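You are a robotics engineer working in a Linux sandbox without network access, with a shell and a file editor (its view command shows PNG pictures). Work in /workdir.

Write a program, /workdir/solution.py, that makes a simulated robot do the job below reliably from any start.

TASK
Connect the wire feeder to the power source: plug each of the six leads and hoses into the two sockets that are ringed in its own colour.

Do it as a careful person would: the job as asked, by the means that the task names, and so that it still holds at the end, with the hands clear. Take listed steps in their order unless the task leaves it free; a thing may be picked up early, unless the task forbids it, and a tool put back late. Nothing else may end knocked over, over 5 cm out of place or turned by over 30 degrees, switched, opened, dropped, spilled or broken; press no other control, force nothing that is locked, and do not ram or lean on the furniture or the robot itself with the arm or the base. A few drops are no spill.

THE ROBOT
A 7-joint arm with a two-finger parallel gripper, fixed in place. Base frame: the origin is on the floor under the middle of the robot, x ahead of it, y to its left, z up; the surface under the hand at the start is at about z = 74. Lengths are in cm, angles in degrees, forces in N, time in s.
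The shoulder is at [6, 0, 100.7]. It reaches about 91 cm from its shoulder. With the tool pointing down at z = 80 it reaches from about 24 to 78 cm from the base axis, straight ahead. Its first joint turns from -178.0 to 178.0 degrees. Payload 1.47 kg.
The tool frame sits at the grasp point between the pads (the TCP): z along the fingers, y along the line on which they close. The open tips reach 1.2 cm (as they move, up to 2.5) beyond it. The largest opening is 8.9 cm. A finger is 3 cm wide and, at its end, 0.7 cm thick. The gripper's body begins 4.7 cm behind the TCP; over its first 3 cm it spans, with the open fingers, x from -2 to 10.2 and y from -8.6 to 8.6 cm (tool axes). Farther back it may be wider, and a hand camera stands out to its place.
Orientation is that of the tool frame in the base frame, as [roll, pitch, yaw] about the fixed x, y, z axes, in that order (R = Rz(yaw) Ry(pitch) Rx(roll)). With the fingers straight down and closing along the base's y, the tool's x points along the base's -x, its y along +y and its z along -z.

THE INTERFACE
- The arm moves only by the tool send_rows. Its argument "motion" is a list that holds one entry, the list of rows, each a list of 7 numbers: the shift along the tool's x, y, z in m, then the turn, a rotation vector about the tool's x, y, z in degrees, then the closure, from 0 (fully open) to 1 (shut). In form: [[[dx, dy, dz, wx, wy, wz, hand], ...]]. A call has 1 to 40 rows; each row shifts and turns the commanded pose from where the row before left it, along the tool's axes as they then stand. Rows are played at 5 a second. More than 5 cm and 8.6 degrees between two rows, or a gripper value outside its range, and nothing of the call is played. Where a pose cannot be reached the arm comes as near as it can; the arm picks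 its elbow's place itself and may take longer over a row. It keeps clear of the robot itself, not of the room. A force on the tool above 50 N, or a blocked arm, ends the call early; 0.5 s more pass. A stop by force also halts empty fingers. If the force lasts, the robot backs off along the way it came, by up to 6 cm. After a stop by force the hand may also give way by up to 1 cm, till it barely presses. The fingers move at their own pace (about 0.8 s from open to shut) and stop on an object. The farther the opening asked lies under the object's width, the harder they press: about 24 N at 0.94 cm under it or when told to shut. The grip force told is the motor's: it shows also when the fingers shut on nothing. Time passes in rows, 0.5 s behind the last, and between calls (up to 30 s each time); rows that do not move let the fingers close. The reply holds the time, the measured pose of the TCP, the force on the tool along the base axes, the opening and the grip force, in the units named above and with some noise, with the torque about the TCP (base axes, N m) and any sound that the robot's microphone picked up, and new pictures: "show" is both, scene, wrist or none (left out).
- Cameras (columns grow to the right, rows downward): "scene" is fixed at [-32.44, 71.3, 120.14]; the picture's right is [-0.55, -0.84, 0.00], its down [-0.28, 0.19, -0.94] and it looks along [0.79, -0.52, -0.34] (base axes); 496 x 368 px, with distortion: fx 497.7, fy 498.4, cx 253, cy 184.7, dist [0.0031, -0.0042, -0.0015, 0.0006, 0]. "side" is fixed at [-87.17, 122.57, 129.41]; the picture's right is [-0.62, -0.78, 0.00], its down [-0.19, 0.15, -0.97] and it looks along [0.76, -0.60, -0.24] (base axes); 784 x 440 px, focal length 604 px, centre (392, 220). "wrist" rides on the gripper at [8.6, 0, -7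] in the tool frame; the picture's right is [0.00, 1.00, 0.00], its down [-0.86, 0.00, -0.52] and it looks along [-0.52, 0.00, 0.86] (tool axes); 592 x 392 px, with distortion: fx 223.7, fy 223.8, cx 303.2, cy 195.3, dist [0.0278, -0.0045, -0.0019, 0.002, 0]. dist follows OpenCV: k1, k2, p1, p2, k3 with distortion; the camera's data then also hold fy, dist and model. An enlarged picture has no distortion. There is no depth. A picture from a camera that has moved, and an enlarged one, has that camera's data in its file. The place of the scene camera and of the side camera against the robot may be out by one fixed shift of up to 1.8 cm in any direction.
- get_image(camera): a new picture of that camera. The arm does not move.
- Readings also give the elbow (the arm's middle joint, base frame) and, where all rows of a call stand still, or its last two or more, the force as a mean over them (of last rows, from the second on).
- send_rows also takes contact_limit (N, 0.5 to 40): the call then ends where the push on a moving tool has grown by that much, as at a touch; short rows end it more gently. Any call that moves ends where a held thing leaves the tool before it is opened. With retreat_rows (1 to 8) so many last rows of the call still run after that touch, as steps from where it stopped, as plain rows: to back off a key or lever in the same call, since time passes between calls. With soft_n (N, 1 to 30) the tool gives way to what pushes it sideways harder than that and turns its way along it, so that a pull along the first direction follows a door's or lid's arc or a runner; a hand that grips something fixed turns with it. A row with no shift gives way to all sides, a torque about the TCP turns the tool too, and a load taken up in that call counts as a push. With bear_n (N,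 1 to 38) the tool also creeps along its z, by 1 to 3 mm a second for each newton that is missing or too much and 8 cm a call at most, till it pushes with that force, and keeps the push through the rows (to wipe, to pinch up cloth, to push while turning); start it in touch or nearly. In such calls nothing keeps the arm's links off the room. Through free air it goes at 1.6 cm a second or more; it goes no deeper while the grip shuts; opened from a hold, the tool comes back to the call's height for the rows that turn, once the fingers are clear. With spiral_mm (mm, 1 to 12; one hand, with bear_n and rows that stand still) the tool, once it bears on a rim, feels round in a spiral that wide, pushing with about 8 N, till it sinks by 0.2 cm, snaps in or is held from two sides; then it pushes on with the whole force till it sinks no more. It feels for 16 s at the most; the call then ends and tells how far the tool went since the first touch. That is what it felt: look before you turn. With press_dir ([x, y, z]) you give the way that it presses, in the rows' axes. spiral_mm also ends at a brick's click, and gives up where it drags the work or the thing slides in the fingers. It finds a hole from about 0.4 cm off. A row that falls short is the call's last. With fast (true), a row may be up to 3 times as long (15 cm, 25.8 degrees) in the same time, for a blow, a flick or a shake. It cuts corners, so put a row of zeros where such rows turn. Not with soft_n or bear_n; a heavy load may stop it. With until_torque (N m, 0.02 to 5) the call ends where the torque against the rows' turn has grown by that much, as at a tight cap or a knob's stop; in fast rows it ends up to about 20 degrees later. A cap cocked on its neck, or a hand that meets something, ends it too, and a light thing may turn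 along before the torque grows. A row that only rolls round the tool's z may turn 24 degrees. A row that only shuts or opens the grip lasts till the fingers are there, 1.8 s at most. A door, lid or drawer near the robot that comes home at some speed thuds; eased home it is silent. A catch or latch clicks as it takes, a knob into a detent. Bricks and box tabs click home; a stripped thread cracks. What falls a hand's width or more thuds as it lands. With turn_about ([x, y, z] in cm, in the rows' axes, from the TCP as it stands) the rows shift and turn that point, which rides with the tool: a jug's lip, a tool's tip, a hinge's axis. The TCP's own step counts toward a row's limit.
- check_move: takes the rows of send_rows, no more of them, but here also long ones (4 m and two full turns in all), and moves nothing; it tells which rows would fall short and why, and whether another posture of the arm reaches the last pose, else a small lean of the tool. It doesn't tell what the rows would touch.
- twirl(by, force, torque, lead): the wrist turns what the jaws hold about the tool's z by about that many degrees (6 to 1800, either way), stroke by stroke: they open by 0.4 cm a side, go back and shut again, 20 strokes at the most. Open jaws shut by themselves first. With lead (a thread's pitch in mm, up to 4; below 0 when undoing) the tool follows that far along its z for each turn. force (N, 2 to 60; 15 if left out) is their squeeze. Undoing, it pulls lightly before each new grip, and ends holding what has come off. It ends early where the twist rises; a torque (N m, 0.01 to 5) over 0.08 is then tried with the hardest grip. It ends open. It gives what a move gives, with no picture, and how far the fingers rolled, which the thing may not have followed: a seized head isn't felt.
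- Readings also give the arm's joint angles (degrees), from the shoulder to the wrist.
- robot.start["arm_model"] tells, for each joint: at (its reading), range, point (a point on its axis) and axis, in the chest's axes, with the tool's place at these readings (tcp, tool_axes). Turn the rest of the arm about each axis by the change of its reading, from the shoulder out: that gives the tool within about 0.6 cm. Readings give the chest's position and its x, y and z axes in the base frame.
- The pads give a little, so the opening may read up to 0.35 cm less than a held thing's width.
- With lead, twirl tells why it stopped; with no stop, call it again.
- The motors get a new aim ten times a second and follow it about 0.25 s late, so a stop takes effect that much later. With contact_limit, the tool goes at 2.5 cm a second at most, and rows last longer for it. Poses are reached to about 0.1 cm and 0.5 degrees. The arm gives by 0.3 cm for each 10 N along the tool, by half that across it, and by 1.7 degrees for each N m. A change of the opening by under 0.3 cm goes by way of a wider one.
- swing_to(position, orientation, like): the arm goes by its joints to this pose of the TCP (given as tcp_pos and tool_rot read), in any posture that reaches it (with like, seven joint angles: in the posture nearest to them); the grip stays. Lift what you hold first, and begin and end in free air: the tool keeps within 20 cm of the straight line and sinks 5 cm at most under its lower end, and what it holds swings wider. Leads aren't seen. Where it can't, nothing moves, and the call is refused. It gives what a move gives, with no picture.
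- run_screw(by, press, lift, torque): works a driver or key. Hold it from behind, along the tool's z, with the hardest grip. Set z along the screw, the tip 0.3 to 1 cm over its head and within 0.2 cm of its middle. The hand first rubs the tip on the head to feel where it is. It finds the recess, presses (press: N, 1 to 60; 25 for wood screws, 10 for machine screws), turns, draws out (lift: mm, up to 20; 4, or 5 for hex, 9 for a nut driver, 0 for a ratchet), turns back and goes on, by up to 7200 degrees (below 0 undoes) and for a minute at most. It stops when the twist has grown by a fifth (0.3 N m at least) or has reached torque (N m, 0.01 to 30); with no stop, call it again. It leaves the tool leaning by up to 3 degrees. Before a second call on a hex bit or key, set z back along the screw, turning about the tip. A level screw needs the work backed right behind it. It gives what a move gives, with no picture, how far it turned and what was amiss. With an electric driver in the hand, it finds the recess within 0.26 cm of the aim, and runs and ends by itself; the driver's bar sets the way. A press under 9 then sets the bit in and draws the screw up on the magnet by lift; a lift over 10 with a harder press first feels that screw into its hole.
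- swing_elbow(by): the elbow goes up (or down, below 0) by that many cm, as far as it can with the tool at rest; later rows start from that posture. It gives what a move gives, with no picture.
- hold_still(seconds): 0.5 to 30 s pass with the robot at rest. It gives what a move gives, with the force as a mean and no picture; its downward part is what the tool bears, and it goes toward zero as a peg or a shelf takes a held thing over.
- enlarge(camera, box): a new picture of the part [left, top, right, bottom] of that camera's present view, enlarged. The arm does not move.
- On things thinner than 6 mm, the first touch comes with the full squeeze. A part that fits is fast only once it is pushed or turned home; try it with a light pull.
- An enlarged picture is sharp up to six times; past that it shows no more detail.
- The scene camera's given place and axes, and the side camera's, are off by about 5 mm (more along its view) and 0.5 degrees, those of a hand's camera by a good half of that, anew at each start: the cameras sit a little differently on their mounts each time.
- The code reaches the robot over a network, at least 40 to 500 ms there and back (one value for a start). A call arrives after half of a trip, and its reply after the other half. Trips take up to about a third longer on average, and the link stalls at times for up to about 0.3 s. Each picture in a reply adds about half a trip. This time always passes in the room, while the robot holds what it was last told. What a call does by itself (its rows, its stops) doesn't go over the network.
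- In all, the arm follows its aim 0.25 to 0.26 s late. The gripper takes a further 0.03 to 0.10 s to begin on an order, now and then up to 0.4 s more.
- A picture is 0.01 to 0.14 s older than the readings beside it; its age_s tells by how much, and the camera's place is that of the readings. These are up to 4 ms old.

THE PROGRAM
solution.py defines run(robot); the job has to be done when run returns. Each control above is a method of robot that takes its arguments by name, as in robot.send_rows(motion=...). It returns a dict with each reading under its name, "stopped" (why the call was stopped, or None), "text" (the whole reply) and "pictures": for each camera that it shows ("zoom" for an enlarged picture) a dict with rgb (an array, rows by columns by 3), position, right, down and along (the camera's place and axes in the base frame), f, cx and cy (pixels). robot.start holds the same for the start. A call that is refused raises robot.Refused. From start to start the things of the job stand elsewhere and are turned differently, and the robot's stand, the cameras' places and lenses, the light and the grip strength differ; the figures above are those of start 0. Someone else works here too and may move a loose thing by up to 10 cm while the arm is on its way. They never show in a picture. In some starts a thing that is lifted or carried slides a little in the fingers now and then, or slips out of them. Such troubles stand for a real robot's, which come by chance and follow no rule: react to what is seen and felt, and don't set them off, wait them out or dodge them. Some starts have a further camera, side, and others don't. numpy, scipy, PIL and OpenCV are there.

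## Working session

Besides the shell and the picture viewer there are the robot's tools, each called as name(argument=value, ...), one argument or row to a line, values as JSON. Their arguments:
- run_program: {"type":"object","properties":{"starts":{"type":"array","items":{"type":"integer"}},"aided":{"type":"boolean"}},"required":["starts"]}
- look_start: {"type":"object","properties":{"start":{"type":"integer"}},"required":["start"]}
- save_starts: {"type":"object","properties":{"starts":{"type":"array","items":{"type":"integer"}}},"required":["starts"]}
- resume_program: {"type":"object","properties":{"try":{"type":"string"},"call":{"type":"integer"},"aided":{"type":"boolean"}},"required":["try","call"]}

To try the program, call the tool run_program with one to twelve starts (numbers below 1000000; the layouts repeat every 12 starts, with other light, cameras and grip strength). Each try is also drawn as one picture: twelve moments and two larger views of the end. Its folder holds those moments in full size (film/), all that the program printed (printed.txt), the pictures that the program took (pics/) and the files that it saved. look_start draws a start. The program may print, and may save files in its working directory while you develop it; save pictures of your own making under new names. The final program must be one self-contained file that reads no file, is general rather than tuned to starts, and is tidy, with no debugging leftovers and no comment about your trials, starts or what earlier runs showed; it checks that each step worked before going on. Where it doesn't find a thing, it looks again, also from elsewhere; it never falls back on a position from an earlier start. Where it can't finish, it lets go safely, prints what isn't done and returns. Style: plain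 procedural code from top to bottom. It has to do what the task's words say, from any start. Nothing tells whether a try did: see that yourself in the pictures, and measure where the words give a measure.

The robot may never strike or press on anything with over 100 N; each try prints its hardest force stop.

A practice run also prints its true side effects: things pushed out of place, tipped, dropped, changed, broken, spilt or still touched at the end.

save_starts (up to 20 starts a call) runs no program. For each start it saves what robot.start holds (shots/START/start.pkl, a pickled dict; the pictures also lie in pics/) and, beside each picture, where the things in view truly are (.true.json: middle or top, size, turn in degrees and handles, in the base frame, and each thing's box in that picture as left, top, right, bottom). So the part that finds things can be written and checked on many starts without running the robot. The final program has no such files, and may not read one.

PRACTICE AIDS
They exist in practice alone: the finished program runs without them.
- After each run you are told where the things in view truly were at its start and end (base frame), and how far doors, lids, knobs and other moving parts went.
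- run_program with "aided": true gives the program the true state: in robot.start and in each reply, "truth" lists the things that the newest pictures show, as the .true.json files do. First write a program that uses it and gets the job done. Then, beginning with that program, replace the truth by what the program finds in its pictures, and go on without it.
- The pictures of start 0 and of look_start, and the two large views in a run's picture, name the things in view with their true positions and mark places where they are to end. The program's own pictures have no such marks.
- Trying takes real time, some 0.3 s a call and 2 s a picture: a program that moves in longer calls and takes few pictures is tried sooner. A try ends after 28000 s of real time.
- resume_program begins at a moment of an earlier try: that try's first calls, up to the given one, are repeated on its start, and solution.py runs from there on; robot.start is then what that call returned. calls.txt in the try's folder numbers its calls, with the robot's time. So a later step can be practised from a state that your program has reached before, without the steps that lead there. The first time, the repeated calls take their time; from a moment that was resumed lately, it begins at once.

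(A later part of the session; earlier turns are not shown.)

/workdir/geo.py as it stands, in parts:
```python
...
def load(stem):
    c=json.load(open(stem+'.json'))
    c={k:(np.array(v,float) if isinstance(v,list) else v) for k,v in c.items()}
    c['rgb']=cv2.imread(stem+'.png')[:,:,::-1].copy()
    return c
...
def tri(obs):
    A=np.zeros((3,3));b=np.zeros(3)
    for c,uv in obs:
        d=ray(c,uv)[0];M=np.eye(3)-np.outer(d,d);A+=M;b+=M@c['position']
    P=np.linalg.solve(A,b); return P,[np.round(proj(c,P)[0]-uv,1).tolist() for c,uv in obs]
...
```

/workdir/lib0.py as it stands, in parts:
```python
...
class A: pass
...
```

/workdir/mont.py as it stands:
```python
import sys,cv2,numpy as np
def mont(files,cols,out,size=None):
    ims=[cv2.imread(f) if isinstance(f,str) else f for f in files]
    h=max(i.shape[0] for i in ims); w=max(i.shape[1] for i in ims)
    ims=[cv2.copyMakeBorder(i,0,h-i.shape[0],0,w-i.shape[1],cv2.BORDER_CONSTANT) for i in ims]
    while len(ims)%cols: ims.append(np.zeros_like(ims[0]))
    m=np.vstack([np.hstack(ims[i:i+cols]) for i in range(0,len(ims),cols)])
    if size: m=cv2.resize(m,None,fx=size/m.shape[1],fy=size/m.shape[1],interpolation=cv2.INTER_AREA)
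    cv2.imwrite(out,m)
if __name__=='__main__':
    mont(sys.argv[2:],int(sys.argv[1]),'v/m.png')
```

```bash
mkdir -p /workdir/src; cd /workdir; cat > src/a_head.py <<'EOF'
"""Plug six leads into the colour-matched sockets of a power source and a wire feeder.

Lengths are in cm and angles in degrees, in the robot's base frame.  The hand works with its
camera on the side of the plug's pin and leans back over the lead, which keeps the wrist far from
its limits and the held plug in view.
"""
import itertools
from types import SimpleNamespace

import cv2
import numpy as np
from scipy import ndimage, optimize
from scipy.spatial.transform import Rotation

COLOURS = ("black", "green", "blue", "red", "yellow", "purple")
UP = np.array([0.0, 0.0, 1.0])

# The robot.
SHOULDER = np.array([6.0, 0.0, 100.7])
FULL_OPENING = 8.88
TIP_REACH = 2.45            # of the nearly shut fingers, beyond the TCP
FINGER_HALF_WIDTH = 1.5
FINGER_THICKNESS = 0.7

# The units: a row of sockets on the face of a ledge, in front of a taller case.
SOCKET_HEIGHT = 5.0
SLOTS = 5.0 * (np.arange(6) - 2.5)
RING_RADIUS = 1.8

S = SimpleNamespace()       # what the program knows so far
EOF
cat > src/b_motion.py <<'EOF'


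# ---------------------------------------------------------------- geometry

def level(heading):
    """The level unit vector with this heading."""
    return np.array([np.cos(np.radians(heading)), np.sin(np.radians(heading)), 0.0])


def heading_of(vector):
    return float(np.degrees(np.arctan2(vector[1], vector[0])))


def wrap(angle):
    return (angle + 180.0) % 360.0 - 180.0


def unit_vector(vector):
    return vector / np.linalg.norm(vector, axis=-1, keepdims=True)


def azimuth(point):
    return heading_of(np.asarray(point) - SHOULDER)


def ramp(value, zero, one):
    return np.clip((value - zero) / (one - zero), 0.0, 1.0)


def hand_axes(heading, tilt, roll=0.0):
    """Tool axes with the camera toward heading, the hand leaning back by tilt and to the right by roll."""
    turn = Rotation.from_euler("ZXY", [heading, roll, -tilt], degrees=True)
    return turn.as_matrix() @ np.diag([1.0, -1.0, -1.0])


def hand_angles(axes):
    heading, roll, tilt = Rotation.from_matrix(axes @ np.diag([1.0, -1.0, -1.0])).as_euler("ZXY", degrees=True)
    return np.array([heading, -tilt, roll])


# ---------------------------------------------------------------- moving

def measured_pose():
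    return np.array(S.reply["tcp_pos"], float), Rotation.from_euler("xyz", S.reply["tool_rot"], degrees=True).as_matrix()


def rows_through(stops, step=4.0, start=None):
    """Rows from the commanded pose through (position, angles) stops, never turning past the wrist's back."""
    position, axes = start or (S.position, S.axes)
    rows = []
    for goal, angles in stops:
        first, here, angles = position, hand_angles(axes), np.array(angles, float)
        here[0] = azimuth(first) + wrap(here[0] - azimuth(first))
        angles[0] = azimuth(goal) + wrap(angles[0] - azimuth(goal))
        count = int(max(1, np.ceil(np.linalg.norm(goal - first) / step), np.ceil(np.abs(angles - here).sum() / 8.0)))
        for share in np.arange(1, count + 1) / count:
            next_position, next_axes = first + share * (goal - first), hand_axes(*(here + share * (angles - here)))
            turn = Rotation.from_matrix(axes.T @ next_axes).as_rotvec(degrees=True)
            rows.append([*map(float, axes.T @ (next_position - position) / 100.0), *map(float, turn), S.closure])
            position, axes = next_position, next_axes
    return rows


def send(rows, **options):
    """Play rows and keep track of the commanded pose; tells whether all of them were played."""
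    for first in range(0, len(rows), 40):
        S.reply = S.robot.send_rows(motion=[rows[first:first + 40]], **options)
        for row in rows[first:first + 40]:
            S.position = S.position + S.axes @ np.array(row[:3]) * 100.0
            S.axes = S.axes @ Rotation.from_rotvec(row[3:6], degrees=True).as_matrix()
        if S.reply["stopped"] or np.linalg.norm(measured_pose()[0] - S.position) > 2.5:
            S.position, S.axes = measured_pose()
            return False
    return True


def move(*stops, step=4.0, **options):
    return send(rows_through(stops, step), **options)


def set_opening(width):
    S.closure = float(np.clip(1.0 - width / FULL_OPENING, 0.0, 1.0))
    return send([[0.0] * 6 + [S.closure]])


def swing(position, angles):
    """Go by the joints to a pose in free air, with the elbow up."""
    side = azimuth(position)
    like = [side, 0.0, 0.0, 115.0, 0.0, 40.0, float(np.clip(wrap(side - angles[0]), -170.0, 170.0))]
    orientation = Rotation.from_matrix(hand_axes(*angles)).as_euler("xyz", degrees=True)
    try:
        S.reply = S.robot.swing_to(position=list(map(float, position)), orientation=list(map(float, orientation)), like=like)
    except S.robot.Refused:
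        return False
    S.position, S.axes = measured_pose()
    if S.reply["stopped"] or np.linalg.norm(S.position - position) > 0.5:
        return False
    S.position, S.axes = np.array(position, float), hand_axes(*angles)
    return True
EOF
cat > src/c_pictures.py <<'EOF'


# ---------------------------------------------------------------- pictures

def as_view(picture, hand):
    """A wrist picture with its lens, the hand's pose and a map of how well each pixel fits each colour."""
    lens = np.array([[picture["f"], 0.0, picture["cx"]], [0.0, picture.get("fy", picture["f"]), picture["cy"]], [0.0, 0.0, 1.0]])
    view = SimpleNamespace(rgb=np.asarray(picture["rgb"]), lens=lens, dist=np.array(picture.get("dist", [0.0] * 5), float),
                           hand=hand, given_place=np.array(picture["position"], float),
                           given_axes=np.array([picture["right"], picture["down"], picture["along"]], float))
    view.maps = colour_maps(view.rgb)
    return remount(view, S.mount)


def remount(view, mount):
    """Correct the camera's given pose by a shift and a turn along its own axes."""
    view.place = view.given_place + mount[:3] @ view.given_axes
    view.axes = Rotation.from_rotvec(mount[3:], degrees=True).as_matrix() @ view.given_axes
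    return view


def look(at=None):
    """A picture from the wrist; with points to look at, an enlarged one that holds them."""
    if at is None:
        S.reply = S.robot.get_image(camera="wrist")
        return as_view(S.reply["pictures"]["wrist"], measured_pose())
    height, width = S.wrist.rgb.shape[:2]
    position, axes = measured_pose()
    pixels = project(S.wrist, (at - position) @ axes @ S.wrist.hand[1].T + S.wrist.hand[0])
    low, high = pixels.min(axis=0), pixels.max(axis=0)
    size = np.array([width, height]) * np.clip(np.max((high - low) / [width, height]), 1.0 / 6.0, 1.0)
    corner = np.clip((low + high - size) / 2.0, 0.0, np.array([width, height]) - size)
    reply = S.robot.enlarge(camera="wrist", box=[int(v) for v in (*corner, *(corner + size))])
    return as_view(reply["pictures"]["zoom"], (position, axes))


def colour_maps(rgb):
    image = cv2.GaussianBlur(rgb.astype(np.float32) / 255.0, (0, 0), 0.6)
    hue, saturation, value = cv2.split(cv2.cvtColor(image, cv2.COLOR_RGB2HSV))
    maps = {}
    for colour, middle, spread, least in (("red", 2.0, 17.0, 0.4), ("yellow", 56.0, 15.0, 0.42), ("green", 130.0, 35.0, 0.27),
                                          ("blue", 223.0, 22.0, 0.33), ("purple", 278.0, 28.0, 0.25)):
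        maps[colour] = (ramp(np.abs(wrap(hue - middle)), spread + 3.0, spread - 3.0)
                        * ramp(saturation, least - 0.08, least + 0.08) * ramp(value, 0.12, 0.25))
    maps["black"] = ramp(value, 0.45, 0.3)
    maps["panel"] = ramp(saturation, 0.33, 0.23) * ramp(value, 0.3, 0.42)
    return maps


def project(view, points):
    """Pixels of points (any leading shape); far outside the picture for points that the lens cannot see."""
    local = (points - view.place) @ view.axes.T
    depth = np.maximum(local[..., 2], 1e-3)
    x, y = np.clip(local[..., 0] / depth, -2.0, 2.0), np.clip(local[..., 1] / depth, -2.0, 2.0)
    k1, k2, p1, p2, k3 = view.dist
    r2 = x * x + y * y
    radial = 1.0 + r2 * (k1 + r2 * (k2 + r2 * k3))
    x, y = x * radial + 2 * p1 * x * y + p2 * (r2 + 2 * x * x), y * radial + p1 * (r2 + 2 * y * y) + 2 * p2 * x * y
    return np.stack([view.lens[0, 0] * x + view.lens[0, 2], view.lens[1, 1] * y + view.lens[1, 2]], axis=-1)


def rays(view, pixels):
    flat = cv2.undistortPoints(np.array(pixels, float).reshape(-1, 1, 2), view.lens, view.dist).reshape(-1, 2)
    return unit_vector(np.c_[flat, np.ones(len(flat))] @ view.axes)


def at_height(view, pixels, height):
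    """Where the rays through these pixels meet a level plane."""
    directions = rays(view, pixels)
    return view.place + directions * ((height - view.place[2]) / np.minimum(directions[:, 2:], -1e-3))


def sample(image, pixels, outside=0.0):
    return ndimage.map_coordinates(image, [pixels[..., 1].ravel(), pixels[..., 0].ravel()], order=1,
                                   cval=outside).reshape(pixels.shape[:-1])
EOF
cat > src/d_units.py <<'EOF'


# ---------------------------------------------------------------- the units

def on_unit(unit, depth, left, height):
    """Points given by their depth behind the panel and their place left of and above the socket row's middle."""
    depth, left, height = (np.asarray(v, float)[..., None] for v in (depth, left, height))
    return unit.middle + depth * level(unit.heading) + left * level(unit.heading + 90.0) + height * UP


def ring_colours(view, unit):
    """How well each of the unit's six rings fits each colour in this view."""
    around = np.radians(np.arange(0, 360, 45))
    pixels = project(view, on_unit(unit, 0.0, SLOTS[:, None] + 1.2 * np.cos(around), 1.2 * np.sin(around)))
    fits = np.stack([sample(view.maps[colour], pixels).mean(axis=1) for colour in COLOURS], axis=1)
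    fits[:, 0] *= 1.0 - fits[:, 1:].max(axis=1)
    return fits


def find_rows(view):
    """Rows of six rings of different colours on a light panel, with a score up to 1 for each."""
    blobs = []
    for colour in COLOURS[1:]:
        _, _, stats, middles = cv2.connectedComponentsWithStats((view.maps[colour] > 0.5).astype(np.uint8))
        for area, pixel in zip(stats[1:, cv2.CC_STAT_AREA], middles[1:]):
            point = at_height(view, pixel, S.table + SOCKET_HEIGHT)[0]
            size = area * (np.linalg.norm(point - view.place) / view.lens[0, 0]) ** 2
            if 1.0 < size < 40.0 and np.linalg.norm(point - SHOULDER) < 110.0:
                blobs.append(point)
    rows = []
    for first, second in itertools.combinations(blobs, 2):
        span = np.linalg.norm(second - first)
        steps = int(round(span / 5.0))
        if not 2 <= steps <= 5 or abs(span - 5.0 * steps) > 0.4 * steps:
            continue
        heading = heading_of(second - first) - 90.0
        if (first - view.place) @ level(heading) < 0.0:
            heading += 180.0
        for slot in range(6 - steps):
            middle = (first + second) / 2.0 - (SLOTS[slot] + 2.5 * steps) * level(heading + 90.0)
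            row = SimpleNamespace(middle=middle, heading=wrap(heading))
            bare = on_unit(row, 0.0, SLOTS[:, None] + [-2.5, 2.5, 0.0], [0.0, 0.0, -2.8])
            panel = sample(view.maps["panel"], project(view, bare)).mean(axis=1)
            if panel.mean() > 0.5:
                fits = ring_colours(view, row) * panel[:, None]
                row.score = fits[optimize.linear_sum_assignment(-fits)].mean()
                rows.append(row)
    return rows


def best_rows(rows):
    """The two best rows that stand apart, the left one first."""
    chosen = []
    for row in sorted(rows, key=lambda row: -row.score):
        if row.score > 0.55 and len(chosen) < 2 and all(np.linalg.norm(row.middle - other.middle) > 31.0 for other in chosen):
            chosen.append(row)
    return sorted(chosen, key=lambda row: -azimuth(row.middle))
EOF
cat > dev.py <<'EOF'
import glob,json,pickle,sys,time,numpy as np,cv2
import geo
from mont import mont
def source(parts=None):
    return ''.join(open(f).read() for f in sorted(glob.glob('/workdir/src/*.py')) if parts is None or f.split('/')[-1][0] in parts)
G={}
exec(compile(source(),'src','exec'),G); globals().update({k:v for k,v in G.items() if not k.startswith('__')})
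S.mount=np.zeros(6); S.table=74.0
def start_view(i):
    s=pickle.load(open(f'/workdir/shots/{i}/start.pkl','rb')); S.reply=s
    return as_view(s['pictures']['wrist'],measured_pose())
EOF
python3 -c "
from dev import *
for i in sorted([int(x.split('/')[1]) for x in glob.glob('shots/*')],key=lambda i:(i%12,i)):
  v=start_view(i); t=time.time(); r=best_rows(find_rows(v))
  print(i,[(np.round(x.middle[:2],1).tolist(),round(x.heading,1),round(float(x.score),2)) for x in r],round(time.time()-t,2))
"
```

```text
0 [([56.8, 30.6], -0.6, 0.81), ([55.3, -9.4], 2.6, 0.93)] 0.06
12 [([57.3, 30.5], -0.7, 1.0), ([55.9, -9.6], 2.7, 0.92)] 0.06
1 [([63.7, 29.3], 48.1, 0.65)] 0.01
13 [([35.7, 55.0], 45.4, 0.69), ([63.4, 28.8], 48.2, 0.79)] 0.04
25 [([35.9, 55.5], 45.1, 0.89), ([63.2, 29.4], 48.1, 0.92)] 0.04
37 [([35.4, 54.7], 46.0, 0.73)] 0.04
2 [([69.4, 9.4], -0.6, 0.72), ([67.5, -29.5], -9.5, 0.7)] 0.02
14 [([66.9, -34.6], -9.2, 0.69)] 0.02
3 [([61.1, 24.9], -0.3, 0.89), ([64.5, -14.7], 5.4, 0.71)] 0.07
15 [([60.3, 24.7], -0.9, 0.77), ([63.1, -14.4], 4.6, 0.67)] 0.04
27 [([60.5, 20.2], -0.3, 0.64), ([64.0, -14.6], 5.1, 0.94)] 0.04
39 [([60.8, 25.1], -0.4, 1.0), ([63.8, -9.6], 6.0, 0.73)] 0.03
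4 [([38.5, 51.5], 48.9, 0.79), ([61.6, 27.3], 41.1, 0.92)] 0.06
16 [([34.6, 54.9], 49.6, 0.95), ([62.0, 27.2], 41.5, 0.7)] 0.05
5 [([65.9, 21.1], 1.6, 1.0), ([59.9, -17.1], -1.3, 1.0)] 0.05
17 [([65.9, 21.2], 1.1, 0.9), ([59.8, -16.4], -1.1, 0.86)] 0.03
6 [([65.2, 9.4], 2.8, 0.75), ([65.2, -34.8], -12.3, 0.84)] 0.05
18 [([65.8, -29.7], -12.9, 0.82)] 0.04
30 [([65.1, 4.5], 4.0, 0.68), ([64.7, -34.6], -13.0, 0.75)] 0.03
42 [([65.6, 4.3], 4.1, 0.97), ([65.3, -35.2], -12.9, 0.98)] 0.05
7 [([69.4, 9.9], -0.9, 0.78), ([68.7, -27.0], 1.1, 0.8)] 0.03
19 [([68.9, 10.2], -1.0, 0.72), ([68.0, -21.5], 0.7, 0.56)] 0.02
8 [([70.8, 13.7], 3.5, 0.8), ([70.5, -23.4], -8.9, 0.89)] 0.04
20 [([70.7, 14.3], 4.4, 0.66), ([70.7, -23.4], -8.2, 0.61)] 0.03
9 [([63.6, 9.9], 13.9, 0.61), ([67.9, -23.0], 1.7, 0.69)] 0.03
21 [([63.9, 9.4], 14.3, 0.99), ([68.6, -29.1], 1.9, 0.76)] 0.04
33 [] 0.02
45 [([63.7, 10.2], 13.4, 1.0), ([68.1, -27.9], 1.9, 0.82)] 0.05
10 [([69.4, -31.6], 0.9, 1.0)] 0.03
22 [([68.4, -31.4], -0.2, 0.9)] 0.03
11 [([33.5, 60.9], 41.8, 0.97), ([64.8, 38.1], 45.0, 0.99)] 0.04
23 [([64.0, 37.5], 44.3, 0.72)] 0.02
```

```bash
cd /workdir; cat src/[abcd]_*.py > solution.py; cat >> solution.py <<'EOF'

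import pickle,time
LOG=[]
def snap(tag,at=None):
    v=look(at)
    if at is None: S.wrist=v
    LOG.append(dict(tag=tag,view={k:x for k,x in vars(v).items() if k!='maps'},truth=S.reply.get('truth')))
    print(tag,S.reply['tcp_pos'],S.reply['joint angles'],S.reply['elbow'],round(S.reply['clock'],1))
    return v
def sw(p,a):
    ok=swing(np.array(p,float),a)
    if not ok: print('SWING FAILED',np.round(p,1),a,S.reply['stopped'])
    return ok
def run(robot):
    t0=time.time()
    S.robot,S.reply,S.mount,S.table=robot,robot.start,np.zeros(6),74.0
    S.position,S.axes=measured_pose(); S.closure=0.0
    set_opening(0.6)
    a=azimuth(S.position); rows=[]
    for k in range(4):
        sw(SHOULDER*[1,1,0]+40*level(a)+108*UP,(a,42,0))
        rows+=find_rows(snap('over'))
        units=best_rows(rows); print([(np.round(x.middle[:2],1).tolist(),round(x.heading,1),round(float(x.score),2)) for x in units])
        if len(units)==2 and min(u.score for u in units)>0.9: break
        a=np.mean([azimuth(u.middle) for u in units])+(0,20,-20,0)[k]
    for i,u in enumerate(units):
        for p,an in ((on_unit(u,-12,-3,6),(u.heading+90,25,-40)),(on_unit(u,-11,0,10),(u.heading,42,0)),(on_unit(u,-12,3,6),(u.heading-90,25,40))):
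            sw(p,an); snap('unit%d'%i)
    bench=SimpleNamespace(middle=(units[0].middle+units[1].middle)/2,heading=heading_of(units[0].middle-units[1].middle)-90)
    T={}
    for s,h in ((-25,-90),(1,-90),(-1,90),(25,90)):
        sw(on_unit(bench,-16,s,18.5),(bench.heading+h,31,0)); snap('survey')
        for t in S.reply['truth']:
            if 'plug' in t['name']: T[(t['name'],tuple(t['centre']))]=t
    for t in sorted(T.values(),key=lambda t:-azimuth(t['centre'])):
        c=np.array(t['centre']); side=1 if (c-bench.middle)@level(bench.heading+90)>0 else -1
        h=bench.heading+90*side
        p=c-2*level(h)+13*UP-(6 if c[2]>80 else 0)*level(bench.heading)
        if sw(p-6*level(bench.heading)+2*UP,(h,25,0)):
            snap('near '+t['name'])
            move((p,(h,25,0)),(p,(h,25,0)))
            snap('close '+t['name'],c+8*np.array([level(h),-level(h),level(h+90),level(h-90)]))
    pickle.dump(LOG,open('log.pkl','wb')); print('real',time.time()-t0)
EOF
```

```text
(no output)
```

run_program(
  starts=[24,25],
  aided=true,
)

```text
start 24: the program crashed; ended at 5 s after 3 calls; force stops 0; side effects: none; picture: runs/008_start24/film.png
truly, at the start (base frame, cm): black weld lead middle [37.1, 7.2, 74.5]; black plug middle [30.6, 39.7, 75.0], turned 16.0 degrees; black plug middle [38.5, -25.9, 74.9], turned -3.0 degrees; green gas hose middle [33.6, 17.1, 74.4]; green plug middle [33.3, 50.3, 74.9], turned 0.0 degrees; green plug middle [35.6, -15.8, 74.9], turned 14.0 degrees; blue water hose middle [45.8, -4.5, 74.5]; blue plug middle [40.2, 27.8, 74.9], turned -1.0 degrees; blue plug middle [52.7, -36.7, 74.9], turned 9.0 degrees; red water hose middle [44.1, 17.7, 74.5]; red plug middle [45.4, 50.9, 74.9], turned -1.0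 degrees; red plug middle [44.2, -15.3, 74.9], turned 9.0 degrees; yellow motor lead middle [47.5, 7.3, 74.4]; yellow plug middle [46.6, 40.2, 74.9], turned 1.0 degrees; yellow plug middle [48.0, -25.6, 74.9], turned 5.0 degrees; purple sensor lead middle [50.7, 19.9, 74.4]
truly, at the end (base frame, cm): black weld lead middle [37.1, 7.2, 74.5]; black plug middle [30.6, 39.7, 75.0], turned 16.0 degrees; black plug middle [38.5, -25.9, 74.9], turned -3.0 degrees; green gas hose middle [33.6, 17.1, 74.4]; green plug middle [33.3, 50.3, 74.9], turned 0.0 degrees; green plug middle [35.6, -15.8, 74.9], turned 14.0 degrees; blue water hose middle [45.8, -4.5, 74.5]; blue plug middle [40.2, 27.8, 74.9], turned -1.0 degrees; blue plug middle [52.7, -36.7, 74.9], turned 9.0 degrees; red water hose middle [44.1, 17.7, 74.5]; red plug middle [45.4, 50.9, 74.9], turned -1.0 degrees; red plug middle [44.2, -15.3, 74.9], turned 9.0 degrees; yellow motor lead middle [47.5, 7.3, 74.4]; yellow plug middle [46.6, 40.2, 74.9], turned 1.0 degrees; yellow plug middle [48.0, -25.6, 74.9], turned 5.0 degrees; purple sensor lead middle [50.7, 19.9, 74.4]
Traceback (most recent call last):
  File "solution.py", line 283, in run
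    rows+=find_rows(snap('over'))
                    ~~~~^^^^^^^^
  File "solution.py", line 266, in snap
    v=look(at)
  File "solution.py", line 155, in look
    return as_view(S.reply["pictures"]["wrist"], measured_pose())
                                                 ~~~~~~~~~~~~~^^
  File "solution.py", line 74, in measured_pose
    return np.array(S.reply["tcp_pos"], float), Rotation.from_euler("xyz", S.reply["tool_rot"], degrees=True).as_matrix()
                    ~~~~~~~^^^^^^^^^^^
KeyError: 'tcp_pos'

start 25: the program crashed; ended at 6 s after 3 calls; force stops 0; side effects: none; picture: runs/008_start25/film.png
truly, at the start (base frame, cm): black weld lead middle [41.2, 20.7, 74.8]; black plug middle [22.5, 48.2, 75.0], turned 35.0 degrees; black plug middle [62.9, -4.3, 74.9], turned 48.0 degrees; green gas hose middle [25.7, 45.9, 77.5]; green plug middle [2.8, 48.5, 74.9], turned 54.0 degrees; green plug middle [29.7, 68.8, 83.7], turned -166.0 degrees; blue water hose middle [42.1, 23.4, 74.4]; blue plug middle [17.6, 45.8, 74.9], turned 48.0 degrees; blue plug middle [66.5, 0.8, 74.9], turned 47.0 degrees; red water hose middle [35.6, 35.9, 74.4]; red plug middle [12.1, 59.4, 74.9], turned 48.0 degrees; red plug middle [58.8, 12.1, 74.9], turned 45.0 degrees; yellow motor lead middle [49.0, 29.7, 74.4]; yellow plug middle [23.9, 51.3, 74.9], turned 49.0 degrees; yellow plug middle [74.1, 8.2, 74.9], turned 49.0 degrees; purple sensor lead middle [38.9, 43.3, 74.4]
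truly, at the end (base frame, cm): black weld lead middle [41.2, 20.7, 74.8]; black plug middle [22.5, 48.2, 75.0], turned 35.0 degrees; black plug middle [62.9, -4.3, 74.9], turned 48.0 degrees; green gas hose middle [25.7, 45.9, 77.5]; green plug middle [2.8, 48.5, 74.9], turned 54.0 degrees; green plug middle [29.7, 68.8, 83.7], turned -166.0 degrees; blue water hose middle [42.1, 23.4, 74.4]; blue plug middle [17.6, 45.8, 74.9], turned 48.0 degrees; blue plug middle [66.5, 0.8, 74.9], turned 47.0 degrees; red water hose middle [35.6, 35.9, 74.4]; red plug middle [12.1, 59.4, 74.9], turned 48.0 degrees; red plug middle [58.8, 12.1, 74.9], turned 45.0 degrees; yellow motor lead middle [49.0, 29.7, 74.4]; yellow plug middle [23.9, 51.3, 74.9], turned 49.0 degrees; yellow plug middle [74.1, 8.2, 74.9], turned 49.0 degrees; purple sensor lead middle [38.9, 43.3, 74.4]
Traceback (most recent call last):
  File "solution.py", line 283, in run
    rows+=find_rows(snap('over'))
                    ~~~~^^^^^^^^
  File "solution.py", line 266, in snap
    v=look(at)
  File "solution.py", line 155, in look
    return as_view(S.reply["pictures"]["wrist"], measured_pose())
                                                 ~~~~~~~~~~~~~^^
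  File "solution.py", line 74, in measured_pose
    return np.array(S.reply["tcp_pos"], float), Rotation.from_euler("xyz", S.reply["tool_rot"], degrees=True).as_matrix()
                    ~~~~~~~^^^^^^^^^^^
KeyError: 'tcp_pos'
```

```bash
cd /workdir; ls runs; ls runs/*start24
```

```text
002_start9
003_start0
004_start0
005_start0
006_start0
008_start24
008_start25
calls.txt
film
film.png
pics
printed.txt
solution.py
```

```bash
cd /workdir; python3 - <<'EOF'
import re
s=open('src/c_pictures.py').read()
s=s.replace('''    if at is None:
        S.reply = S.robot.get_image(camera="wrist")
        return as_view(S.reply["pictures"]["wrist"], measured_pose())
''','''    if at is None:
        send([[0.0] * 6 + [S.closure]], show="wrist")
        return as_view(S.reply["pictures"]["wrist"], measured_pose())
    send([[0.0] * 6 + [S.closure]])
''')
open('src/c_pictures.py','w').write(s)
t=open('solution.py').read(); t=t[t.index('\nimport pickle'):]
t=t.replace("LOG=[]","LOG=[]\nOUT=open('out.txt','w')\ndef print(*a): OUT.write(' '.join(map(str,a))+'\\n'); OUT.flush()")
t=t.replace("move((p,(h,25,0)),(p,(h,25,0)))","move((p,(h,25,0)))")
open('collect_tail.py','w').write(t)
EOF
cat src/[abcd]_*.py collect_tail.py > solution.py
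```

```text
(no output)
```

run_program(
  starts=[24,25],
  aided=true,
)

```text
start 24: the program crashed; ended at 23 s after 15 calls; force stops 0; side effects: none; picture: runs/009_start24/film.png
truly, at the start (base frame, cm): black weld lead middle [37.1, 7.2, 74.5]; black plug middle [30.6, 39.7, 75.0], turned 16.0 degrees; black plug middle [38.5, -25.9, 74.9], turned -3.0 degrees; green gas hose middle [33.6, 17.1, 74.4]; green plug middle [33.3, 50.3, 74.9], turned 0.0 degrees; green plug middle [35.6, -15.8, 74.9], turned 14.0 degrees; blue water hose middle [45.8, -4.5, 74.5]; blue plug middle [40.2, 27.8, 74.9], turned -1.0 degrees; blue plug middle [52.7, -36.7, 74.9], turned 9.0 degrees; red water hose middle [44.1, 17.7, 74.5]; red plug middle [45.4, 50.9, 74.9], turned -1.0 degrees; red plug middle [44.2, -15.3, 74.9], turned 9.0 degrees; yellow motor lead middle [47.5, 7.3, 74.4]; yellow plug middle [46.6, 40.2, 74.9], turned 1.0 degrees; yellow plug middle [48.0, -25.6, 74.9], turned 5.0 degrees; purple sensor lead middle [50.7, 19.9, 74.4]
truly, at the end (base frame, cm): black weld lead middle [37.1, 7.2, 74.5]; black plug middle [30.6, 39.7, 75.0], turned 16.0 degrees; black plug middle [38.5, -25.9, 74.9], turned -3.0 degrees; green gas hose middle [33.6, 17.1, 74.4]; green plug middle [33.3, 50.3, 74.9], turned 0.0 degrees; green plug middle [35.6, -15.8, 74.9], turned 14.0 degrees; blue water hose middle [45.8, -4.5, 74.5]; blue plug middle [40.2, 27.8, 74.9], turned -1.0 degrees; blue plug middle [52.7, -36.7, 74.9], turned 9.0 degrees; red water hose middle [44.1, 17.7, 74.5]; red plug middle [45.4, 50.9, 74.9], turned -1.0 degrees; red plug middle [44.2, -15.3, 74.9], turned 9.0 degrees; yellow motor lead middle [47.5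, 7.3, 74.4]; yellow plug middle [46.6, 40.2, 74.9], turned 1.0 degrees; yellow plug middle [48.0, -25.6, 74.9], turned 5.0 degrees; purple sensor lead middle [50.7, 19.9, 74.4]
Traceback (most recent call last):
  File "solution.py", line 293, in run
    bench=SimpleNamespace(middle=(units[0].middle+units[1].middle)/2,heading=heading_of(units[0].middle-units[1].middle)-90)
                                                  ~~~~~^^^
IndexError: list index out of range

start 25: the program ran to its end; ended at 144 s after 79 calls; force stops 0; side effects: none; picture: runs/009_start25/film.png
truly, at the start (base frame, cm): black weld lead middle [41.2, 20.7, 74.8]; black plug middle [22.5, 48.2, 75.0], turned 35.0 degrees; black plug middle [62.9, -4.3, 74.9], turned 48.0 degrees; green gas hose middle [25.7, 45.9, 77.5]; green plug middle [2.8, 48.5, 74.9], turned 54.0 degrees; green plug middle [29.7, 68.8, 83.7], turned -166.0 degrees; blue water hose middle [42.1, 23.4, 74.4]; blue plug middle [17.6, 45.8, 74.9], turned 48.0 degrees; blue plug middle [66.5, 0.8, 74.9], turned 47.0 degrees; red water hose middle [35.6, 35.9, 74.4]; red plug middle [12.1, 59.4, 74.9], turned 48.0 degrees; red plug middle [58.8, 12.1, 74.9], turned 45.0 degrees; yellow motor lead middle [49.0, 29.7, 74.4]; yellow plug middle [23.9, 51.3, 74.9], turned 49.0 degrees; yellow plug middle [74.1, 8.2, 74.9], turned 49.0 degrees; purple sensor lead middle [38.9, 43.3, 74.4]
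truly, at the end (base frame, cm): black weld lead middle [41.2, 20.7, 74.8]; black plug middle [22.5, 48.2, 75.0], turned 35.0 degrees; black plug middle [62.9, -4.3, 74.9], turned 48.0 degrees; green gas hose middle [25.7, 45.9, 77.5]; green plug middle [2.8, 48.5, 74.9], turned 54.0 degrees; green plug middle [29.7, 68.8, 83.7], turned -166.0 degrees; blue water hose middle [42.1, 23.4, 74.4]; blue plug middle [17.6, 45.8, 74.9], turned 48.0 degrees; blue plug middle [66.5, 0.8, 74.9], turned 47.0 degrees; red water hose middle [35.6, 35.9, 74.4]; red plug middle [12.1, 59.4, 74.9], turned 48.0 degrees; red plug middle [58.8, 12.1, 74.9], turned 45.0 degrees; yellow motor lead middle [49.0, 29.7, 74.4]; yellow plug middle [23.9, 51.3, 74.9], turned 49.0 degrees; yellow plug middle [74.1, 8.2, 74.9], turned 49.0 degrees; purple sensor lead middle [38.9, 43.3, 74.4]
```

```bash
cd /workdir; d=$(ls -d runs/*start25 | tail -1); ls $d; cat $d/out.txt | head -24; tail -1 $d/out.txt
```

```text
calls.txt
film
film.png
log.pkl
out.txt
pics
printed.txt
solution.py
over [28.75, 32.89, 108.01] [54.7, -45.1, 0.5, 154.0, 1.1, 29.3, -0.9] [-3.76, -13.7, 124.98] 6.5
[([36.3, 55.0], 45.3, 0.82), ([63.8, 28.8], 47.9, 0.86)]
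over [34.89, 27.68, 107.98] [44.1, -45.1, -0.4, 154.0, -0.1, 29.3, -0.3] [-6.23, -11.97, 125.04] 9.2
[([36.3, 55.0], 45.3, 0.82), ([63.9, 28.7], 48.1, 0.89)]
over [23.69, 35.83, 107.98] [63.2, -45.3, 0.5, 154.5, 0.6, 28.6, -0.3] [-1.95, -15.22, 124.86] 12.2
[([36.2, 55.1], 45.4, 0.88), ([63.9, 28.7], 48.1, 0.89)]
over [42.59, 16.13, 108.03] [23.6, -45.1, 0.1, 154.0, 0.5, 29.2, -0.6] [-9.62, -6.92, 125.08] 15.4
[([36.2, 55.1], 45.4, 0.88), ([63.9, 28.5], 48.0, 0.98)]
unit0 [29.91, 44.45, 85.01] [0.4, 21.9, 48.4, 149.8, -28.6, -24.4, -73.2] [19.96, 3.99, 126.81] 19.4
unit0 [28.48, 47.26, 88.96] [140.7, 22.6, -61.7, 137.7, 71.5, -6.9, -31.9] [-1.65, 12.08, 126.74] 24.8
unit0 [25.69, 48.67, 84.99] [139.3, 31.2, -62.7, 128.8, -38.7, 26.9, 171.3] [-3.95, 14.81, 124.48] 31.2
unit1 [58.07, 17.55, 84.99] [-63.8, 70.7, 77.8, 119.1, -37.7, 36.6, -121.8] [23.05, -22.76, 109.33] 40.6
unit1 [56.57, 20.33, 89.0] [-40.1, 15.7, 64.9, 133.4, 64.9, 5.3, -92.2] [16.38, -2.75, 128.43] 45.0
unit1 [53.6, 21.59, 84.99] [83.2, 25.5, -58.6, 148.7, -10.5, -27.0, 98.3] [12.12, 14.18, 126.2] 51.2
survey [56.92, 12.9, 97.47] [41.6, 2.7, -17.9, 118.7, -35.8, 51.8, 88.6] [11.88, 2.86, 129.79] 55.3
survey [38.25, 30.92, 97.51] [57.5, -0.6, 0.7, 119.4, -32.0, 71.5, 115.4] [8.37, 4.1, 130.17] 60.0
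survey [39.7, 29.58, 97.5] [9.2, 2.6, 18.2, 115.3, 29.3, 75.4, -119.8] [11.84, 2.6, 129.73] 67.0
survey [20.95, 47.52, 97.5] [26.6, -0.5, 34.7, 121.4, 36.8, 56.2, -95.2] [8.05, 4.87, 130.24] 71.4
near green plug [0.16, 42.79, 89.85] [113.7, -12.1, -20.3, 147.9, 28.0, 27.3, -66.3] [8.14, -0.35, 130.26] 75.6
close green plug [4.13, 46.91, 87.84] [113.4, -0.9, -25.5, 139.2, 38.3, 29.8, -80.0] [6.54, 4.84, 129.98] 79.1
near red plug [9.35, 53.67, 89.92] [73.3, 9.6, 7.8, 122.3, 32.0, 37.9, -79.1] [8.18, 9.71, 128.66] 82.9
close red plug [13.53, 57.86, 87.95] [70.7, 19.8, 6.8, 111.4, 30.5, 39.8, -81.4] [10.32, 13.95, 126.24] 85.6
near blue plug [14.84, 40.04, 89.91] [72.7, -11.2, -3.9, 144.8, 34.5, 41.7, -92.7] [6.36, -0.67, 130.38] 89.3
close blue plug [18.86, 44.27, 87.85] [71.4, 1.4, -5.5, 134.5, 37.0, 41.4, -98.0] [8.53, 5.55, 129.75] 92.0
real 134.01284074783325
```

```bash
cd /workdir; head -8 runs/009_start24/out.txt; python3 -c "
from mont import *
import glob
f=sorted(glob.glob('runs/009_start24/pics/*wrist.png'))[1:2]+sorted(glob.glob('runs/009_start25/pics/*wrist.png'))[4:15]
mont(f,4,'v/m.png',1900)
from geo import *
s=load('shots/1/pics/000_scene'); t=load('shots/3/pics/000_scene'); u=load('shots/0/pics/000_side')
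print(tri([(s,(824-496,75)),(t,(357,458-368)),(u,(550,325))]))
"
```

```text
over [23.18, 36.13, 108.02] [63.8, -45.1, 0.7, 154.0, 1.0, 29.1, -0.7] [-1.55, -15.34, 125.04] 5.3
[([56.3, 30.5], -0.6, 1.0)]
over [40.19, 20.74, 108.0] [31.2, -45.2, 0.0, 154.1, 0.0, 29.2, 0.1] [-8.47, -8.94, 125.19] 7.6
[([56.3, 30.5], -0.6, 1.0)]
over [31.05, 31.18, 107.98] [50.3, -45.1, 0.9, 154.1, 1.0, 29.1, -0.4] [-5.05, -13.19, 125.36] 9.8
[([56.3, 30.5], -0.6, 1.0)]
over [45.25, 7.8, 107.98] [11.2, -45.1, 0.0, 154.1, 0.1, 29.0, -0.1] [-10.31, -3.52, 125.09] 12.2
[([56.3, 30.5], -0.6, 1.0)]
(array([-9.87248718, 17.48405994, 74.41578962]), [[0.8, -1.9], [-0.7, -0.7], [-3.9, 1.1]])
```

View /workdir/v/m.png

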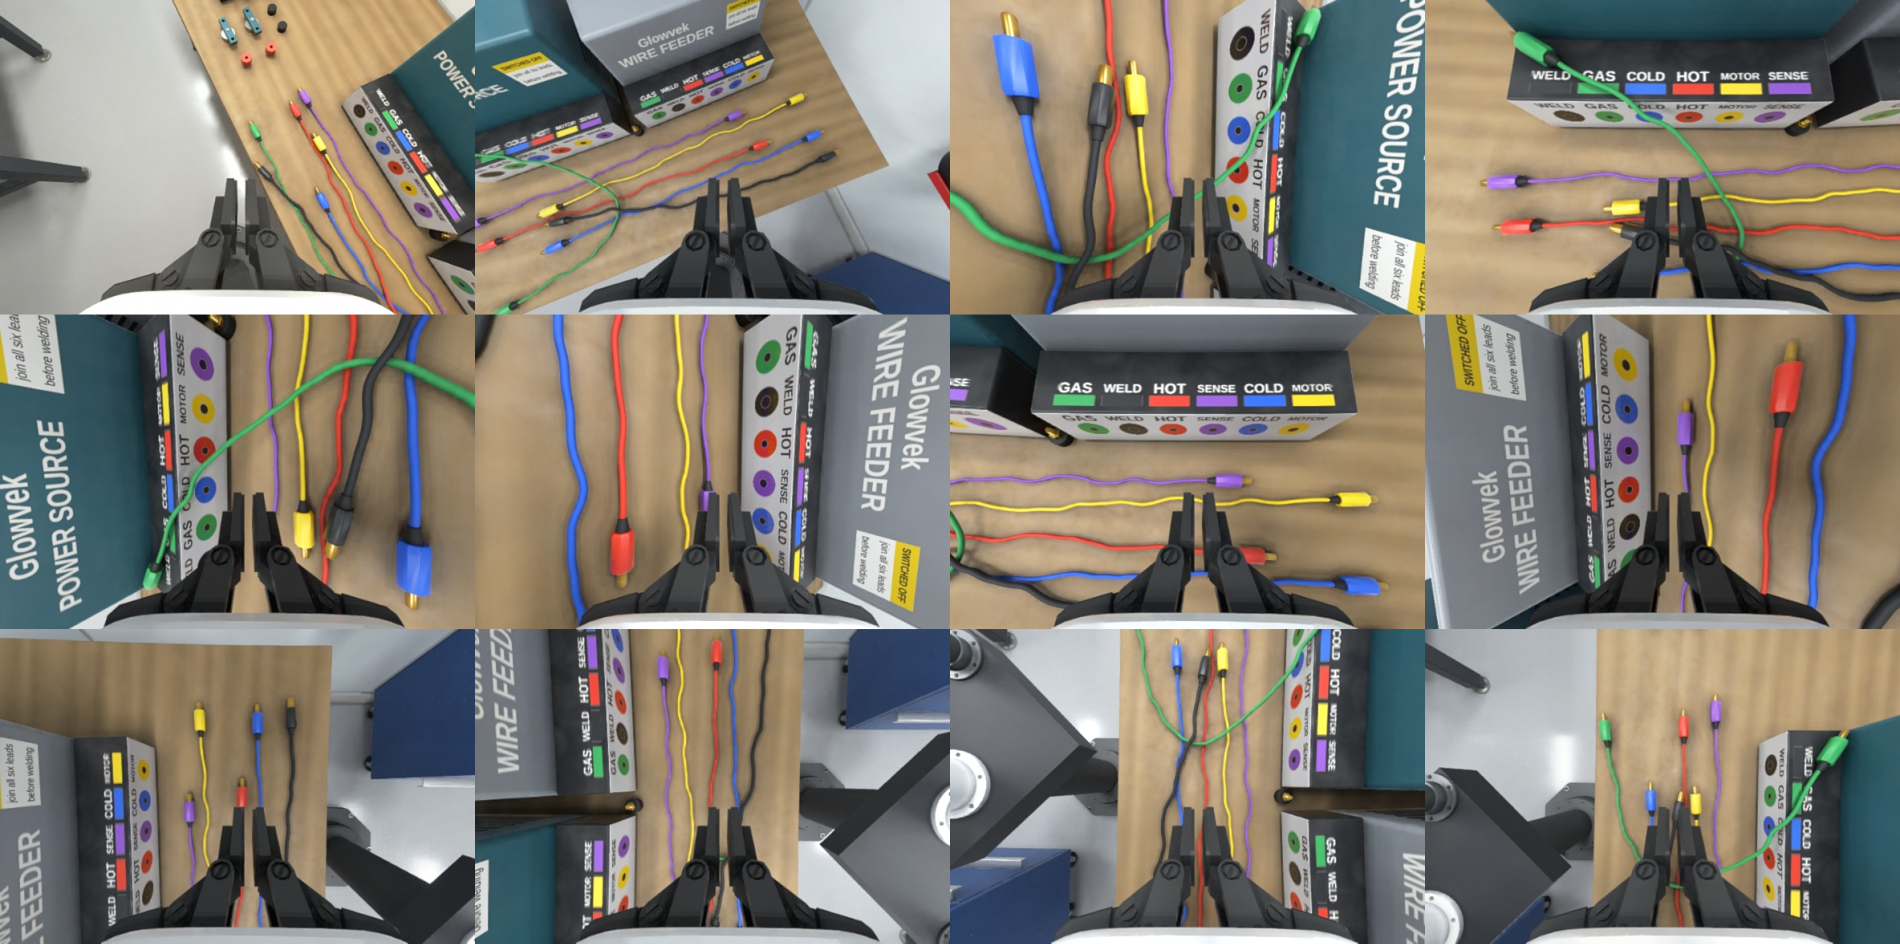

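```bash
cd /workdir; cat >> src/d_units.py <<'EOF'


def ring_middle(view, unit, slot):
    """The pixel of one ring's middle, from a circle fitted to its outline on the panel; None if it is not plainly seen."""
    middle = on_unit(unit, 0.0, SLOTS[slot], 0.0)
    if unit_vector(middle - view.place) @ level(unit.heading) < 0.35:
        return None
    image = view.rgb.astype(np.float32)
    around = np.radians(np.arange(0, 360, 7.5))
    outward = np.c_[np.cos(around), np.sin(around)]
    offset = np.zeros(2)
    for reach in (0.75, 0.5, 0.3):
        radii = RING_RADIUS + np.linspace(-reach, reach, 31)
        flat = offset + outward[:, None] * radii[:, None]
        pixels = project(view, on_unit(unit, 0.0, SLOTS[slot] + flat[..., 0], flat[..., 1]))
        profiles = np.stack([sample(image[..., channel], pixels, np.nan) for channel in range(3)], axis=-1)
        if np.isnan(profiles).any():
            return None
        ring, panel = np.median(profiles[:, :3], axis=(0, 1)), np.median(profiles[:, -3:], axis=(0, 1))
        contrast = np.linalg.norm(ring - panel)
        if contrast < 35.0:
            return None
        inside = (profiles - panel) @ (ring - panel) / contrast ** 2
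        plain = (np.abs(inside[:, 0] - 1.0) < 0.45) & (np.abs(inside[:, -1]) < 0.45)
        if plain.sum() < 20:
            return None
        inside = (inside - inside[:, -1:]) / np.maximum(inside[:, :1] - inside[:, -1:], 0.1)
        edge = (radii[0] + 2.0 * reach * np.clip(inside, 0.0, 1.0).mean(axis=1))[plain]
        fit = optimize.least_squares(lambda p: edge - outward[plain] @ p[:2] - p[2], [0.0, 0.0, RING_RADIUS],
                                     loss="cauchy", f_scale=0.03)
        offset = offset + fit.x[:2]
    if np.sum(np.abs(fit.fun) < 0.05) < 34 or abs(fit.x[2] - RING_RADIUS) > 0.15:
        return None
    return project(view, on_unit(unit, 0.0, SLOTS[slot] + offset[0], offset[1]))


def measure_units(views):
    """Fit both units and the camera's mounting to the rings in these views; tells whether the fit is sound."""
    for _ in range(3):
        seen = [(view, index, slot, ring_middle(view, unit, slot))
                for view in views for index, unit in enumerate(S.units) for slot in range(6)]
        seen = [entry for entry in seen if entry[3] is not None]
        if not seen:
            return False

        def misfit(values):
            S.mount = values[:6].copy()
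            for unit, (x, y, heading) in zip(S.units, values[7:].reshape(2, 3)):
                unit.middle, unit.heading = np.array([x, y, values[6]]), heading
            for view in views:
                remount(view, S.mount)
            errors = [project(view, on_unit(S.units[index], 0.0, SLOTS[slot], 0.0)) - pixel for view, index, slot, pixel in seen]
            return np.r_[np.ravel(errors), 0.3 * S.mount]

        guess = np.r_[S.mount, S.units[0].middle[2], np.ravel([[*unit.middle[:2], unit.heading] for unit in S.units])]
        errors = misfit(optimize.least_squares(misfit, guess, loss="soft_l1", f_scale=0.3).x)[:-6]
    S.debug = seen, errors
    counts = [[sum(entry[0] is view and entry[1] == index for entry in seen) for view in views] for index in range(2)]
    return all(sum(count >= 3 for count in row) >= 2 for row in counts) and np.median(np.abs(errors)) < 0.4
EOF
cat >> dev.py <<'EOF'
def load_log(path):
    L=pickle.load(open(path,'rb'))
    for e in L:
        v=SimpleNamespace(**e['view']); v.maps=colour_maps(v.rgb); e['view']=remount(v,S.mount)
    return L
EOF
cat > t1.py <<'EOF'
from dev import *
L=load_log('runs/009_start25/log.pkl')
rows=sum([find_rows(e['view']) for e in L if e['tag']=='over'],[])
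for name,sel in (('all',('unit0','unit1','survey','over')),('unit',('unit0','unit1')),('surv',('survey',)),('side',None)):
    S.mount=np.zeros(6); S.units=[SimpleNamespace(**vars(u)) for u in best_rows(rows)]
    V=[remount(e['view'],S.mount) for i,e in enumerate(L) if (e['tag'] in sel if sel else i in (4,6,7,9,10,11,12,13))]
    t=time.time(); ok=measure_units(V); seen,err=S.debug
    print(name,ok,len(seen),np.round(S.mount,3),[(np.round(u.middle,3).tolist(),round(u.heading,2)) for u in S.units],np.round([err.std(),np.abs(err).max()],2),round(time.time()-t,1))
    print('  ',[sum(s[0] is v for s in seen) for v in V])
m=pickle.load(open('shots/25/start.pkl','rb'))['arm_model']
def fk(q):
    R=np.eye(3);p=np.zeros(3);pts=[]
    for a,c,d in zip(np.array(m['axis']),np.array(m['point']),q-np.array(m['at'])):
        pts.append(R@c+p); Q=Rotation.from_rotvec(a*d,degrees=True).as_matrix(); p=p+R@(c-Q@c); R=R@Q
    return R@m['tcp']+p+[0,0,100.7],R@np.array(m['tool_axes']).T,np.array(pts)+[0,0,100.7]
def ik(P,A):
    a=azimuth(P); R=hand_axes(*A)
    def f(q):
        p,r,_=fk(q); return np.r_[p-P,Rotation.from_matrix(r@R.T).as_rotvec(degrees=True),0.01*q[2],0.003*q[4]]
    q=optimize.least_squares(f,[a,0,0,115,0,40,wrap(a-A[0])]).x; return np.round(q),np.round(fk(q)[2][3]),np.round(np.abs(f(q)[:6]).max(),2)
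u=S.units[0]
print(ik(on_unit(u,-11,0,10),(u.heading,42,0)),ik(on_unit(u,-12,3,6),(u.heading-90,25,40)))
for x in (40,52,60,68):
  for t in (20,30,45): print(x,t,ik(np.array([x,0,81.]),(0,t,0)),ik(np.array([x,30,81.]),(0,t,0)))
EOF
python3 t1.py
```

```text
all True 86 [-0.29  -0.153 -0.269  0.252  0.117  0.06 ] [([35.951, 55.258, 78.846], np.float64(45.38)), ([63.72, 28.916, 78.846], np.float64(48.04))] [0.09 0.27] 2.3
   [9, 8, 9, 10, 5, 3, 5, 5, 6, 5, 5, 6, 5, 5]
unit True 29 [-0.269 -0.131 -0.255  0.191  0.177 -0.032] [([35.958, 55.26, 78.841], np.float64(45.28)), ([63.72, 28.916, 78.841], np.float64(47.9))] [0.05 0.13] 0.8
   [5, 3, 5, 5, 6, 5]
surv True 21 [-0.25  -0.087 -0.142  0.15   0.185  0.069] [([35.952, 55.238, 78.738], np.float64(45.31)), ([63.719, 28.912, 78.738], np.float64(48.11))] [0.06 0.16] 0.6
   [5, 6, 5, 5]
side True 41 [-0.278 -0.136 -0.266  0.215  0.148  0.084] [([35.946, 55.254, 78.846], np.float64(45.38)), ([63.723, 28.919, 78.846], np.float64(48.09))] [0.09 0.23] 1.1
   [5, 5, 5, 5, 5, 6, 5, 5]
(array([-37., -21.,  98., 143., -44.,  -9.,  69.]), array([  0.,  11., 128.]), np.float64(0.04)) (array([ 83.,  17.,  -1., 125., -69.,  47., 189.]), array([  8.,  13., 127.]), np.float64(0.0))
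40 20 (array([  0., -13.,  -0., 171.,   0.,   2.,  -0.]), array([  4.,   0., 130.]), np.float64(0.0)) (array([ 44.,   7.,  -1., 142., -41.,  21.,  80.]), array([ 12.,   6., 129.]), np.float64(0.0))
40 30 (array([ -0.,  -9.,  -0., 177.,  -0., -18.,   0.]), array([  6.,   0., 130.]), np.float64(0.0)) (array([ 45.,   7.,  -1., 142., -70.,  22., 108.]), array([ 12.,   6., 129.]), np.float64(0.0))
40 45 (array([ -0.,  12.,   0., 181.,  -0., -58.,  -0.]), array([ 17.,  -0., 128.]), np.float64(0.0)) (array([ 51.,   8.,  -0., 144., -96.,  33., 138.]), array([ 12.,   7., 129.]), np.float64(0.0))
52 20 (array([  0.,   7.,   0., 148.,   0.,   6.,  -0.]), array([ 15.,   0., 129.]), np.float64(0.0)) (array([ 36.,  20.,  -2., 124., -30.,  21.,  61.]), array([ 18.,   9., 126.]), np.float64(0.0))
52 30 (array([ -0.,   8.,   0., 154.,  -0., -13.,   0.]), array([ 15.,   0., 129.]), np.float64(0.0)) (array([ 36.,  20.,  -3., 126., -62.,  17.,  91.]), array([ 18.,   9., 126.]), np.float64(0.0))
52 45 (array([ -0.,  18.,   0., 160.,  -0., -43.,   0.]), array([ 20.,   0., 127.]), np.float64(0.0)) (array([  38.,   20.,   -1.,  127., -101.,   26.,  131.]), array([ 18.,   9., 126.]), np.float64(0.0))
60 20 (array([  0.,  18.,   0., 131.,   0.,  11.,  -0.]), array([ 20.,   0., 127.]), np.float64(0.0)) (array([ 32.,  30.,  -2., 109., -22.,  25.,  49.]), array([ 22.,  10., 123.]), np.float64(0.0))
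60 30 (array([ -0.,  18.,   0., 138.,  -0.,  -6.,   0.]), array([ 20.,  -0., 127.]), np.float64(0.0)) (array([ 33.,  29.,  -4., 113., -49.,  17.,  75.]), array([ 22.,  10., 124.]), np.float64(0.0))
60 45 (array([ -0.,  24.,   0., 144.,  -0., -34.,   0.]), array([ 23.,   0., 125.]), np.float64(0.0)) (array([ 32.,  29.,  -2., 113., -98.,  21., 122.]), array([ 22.,  10., 124.]), np.float64(0.0))
68 20 (array([  0.,  30.,   0., 112.,   0.,  19.,  -0.]), array([ 25.,   0., 124.]), np.float64(0.0)) (array([ 29.,  42.,  -2.,  90., -16.,  32.,  40.]), array([ 27.,  11., 119.]), np.float64(0.0))
68 30 (array([ -0.,  29.,   0., 120.,   0.,   1.,  -0.]), array([ 25.,   0., 124.]), np.float64(0.0)) (array([ 30.,  40.,  -4.,  97., -34.,  20.,  58.]), array([ 26.,  11., 120.]), np.float64(0.0))
68 45 (array([ -0.,  32.,   0., 127.,  -0., -25.,   0.]), array([ 26.,   0., 123.]), np.float64(0.0)) (array([ 66.,  51., -41., 107.,  14.,  -4.,  33.]), array([ 19.,  22., 116.]), np.float64(0.0))
```

```bash
cd /workdir; cat > t2.py <<'EOF'
from dev import *
L=load_log('runs/009_start25/log.pkl')
rows=sum([find_rows(e['view']) for e in L if e['tag']=='over'],[])
S.units=best_rows(rows); measure_units([e['view'] for e in L[4:14]])
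def box(im,v,u,d,l,h,k=2):
    for i in range(3):
        for a,b in itertools.product(range(2),range(2)):
            r=[d,l,h]; P=[None]*3; o=[j for j in range(3) if j!=i]
            P[i]=np.linspace(*r[i],30); P[o[0]]=np.full(30,r[o[0]][a]); P[o[1]]=np.full(30,r[o[1]][b])
            for p in project(v,on_unit(u,*P)): cv2.circle(im,tuple(np.int32(np.round((p+.5)*k-.5)).tolist()),1,(255,0,255),-1)
ims=[]
for i in (3,5,8,11):
    v=remount(L[i]['view'],S.mount); im=cv2.resize(v.rgb[:,:,::-1],None,fx=1.5,fy=1.5,interpolation=cv2.INTER_CUBIC)
    for u,H in zip(S.units,(24,21)):
        box(im,v,u,(0,7),(-16.6,16.6),(-4.8,4.0),1.5); box(im,v,u,(7,33),(-17,17),(-4.8,H-4.8),1.5)
    ims.append(im)
mont(ims,2,'v/m.png')
EOF
python3 t2.py
```

```text
(no output)
```

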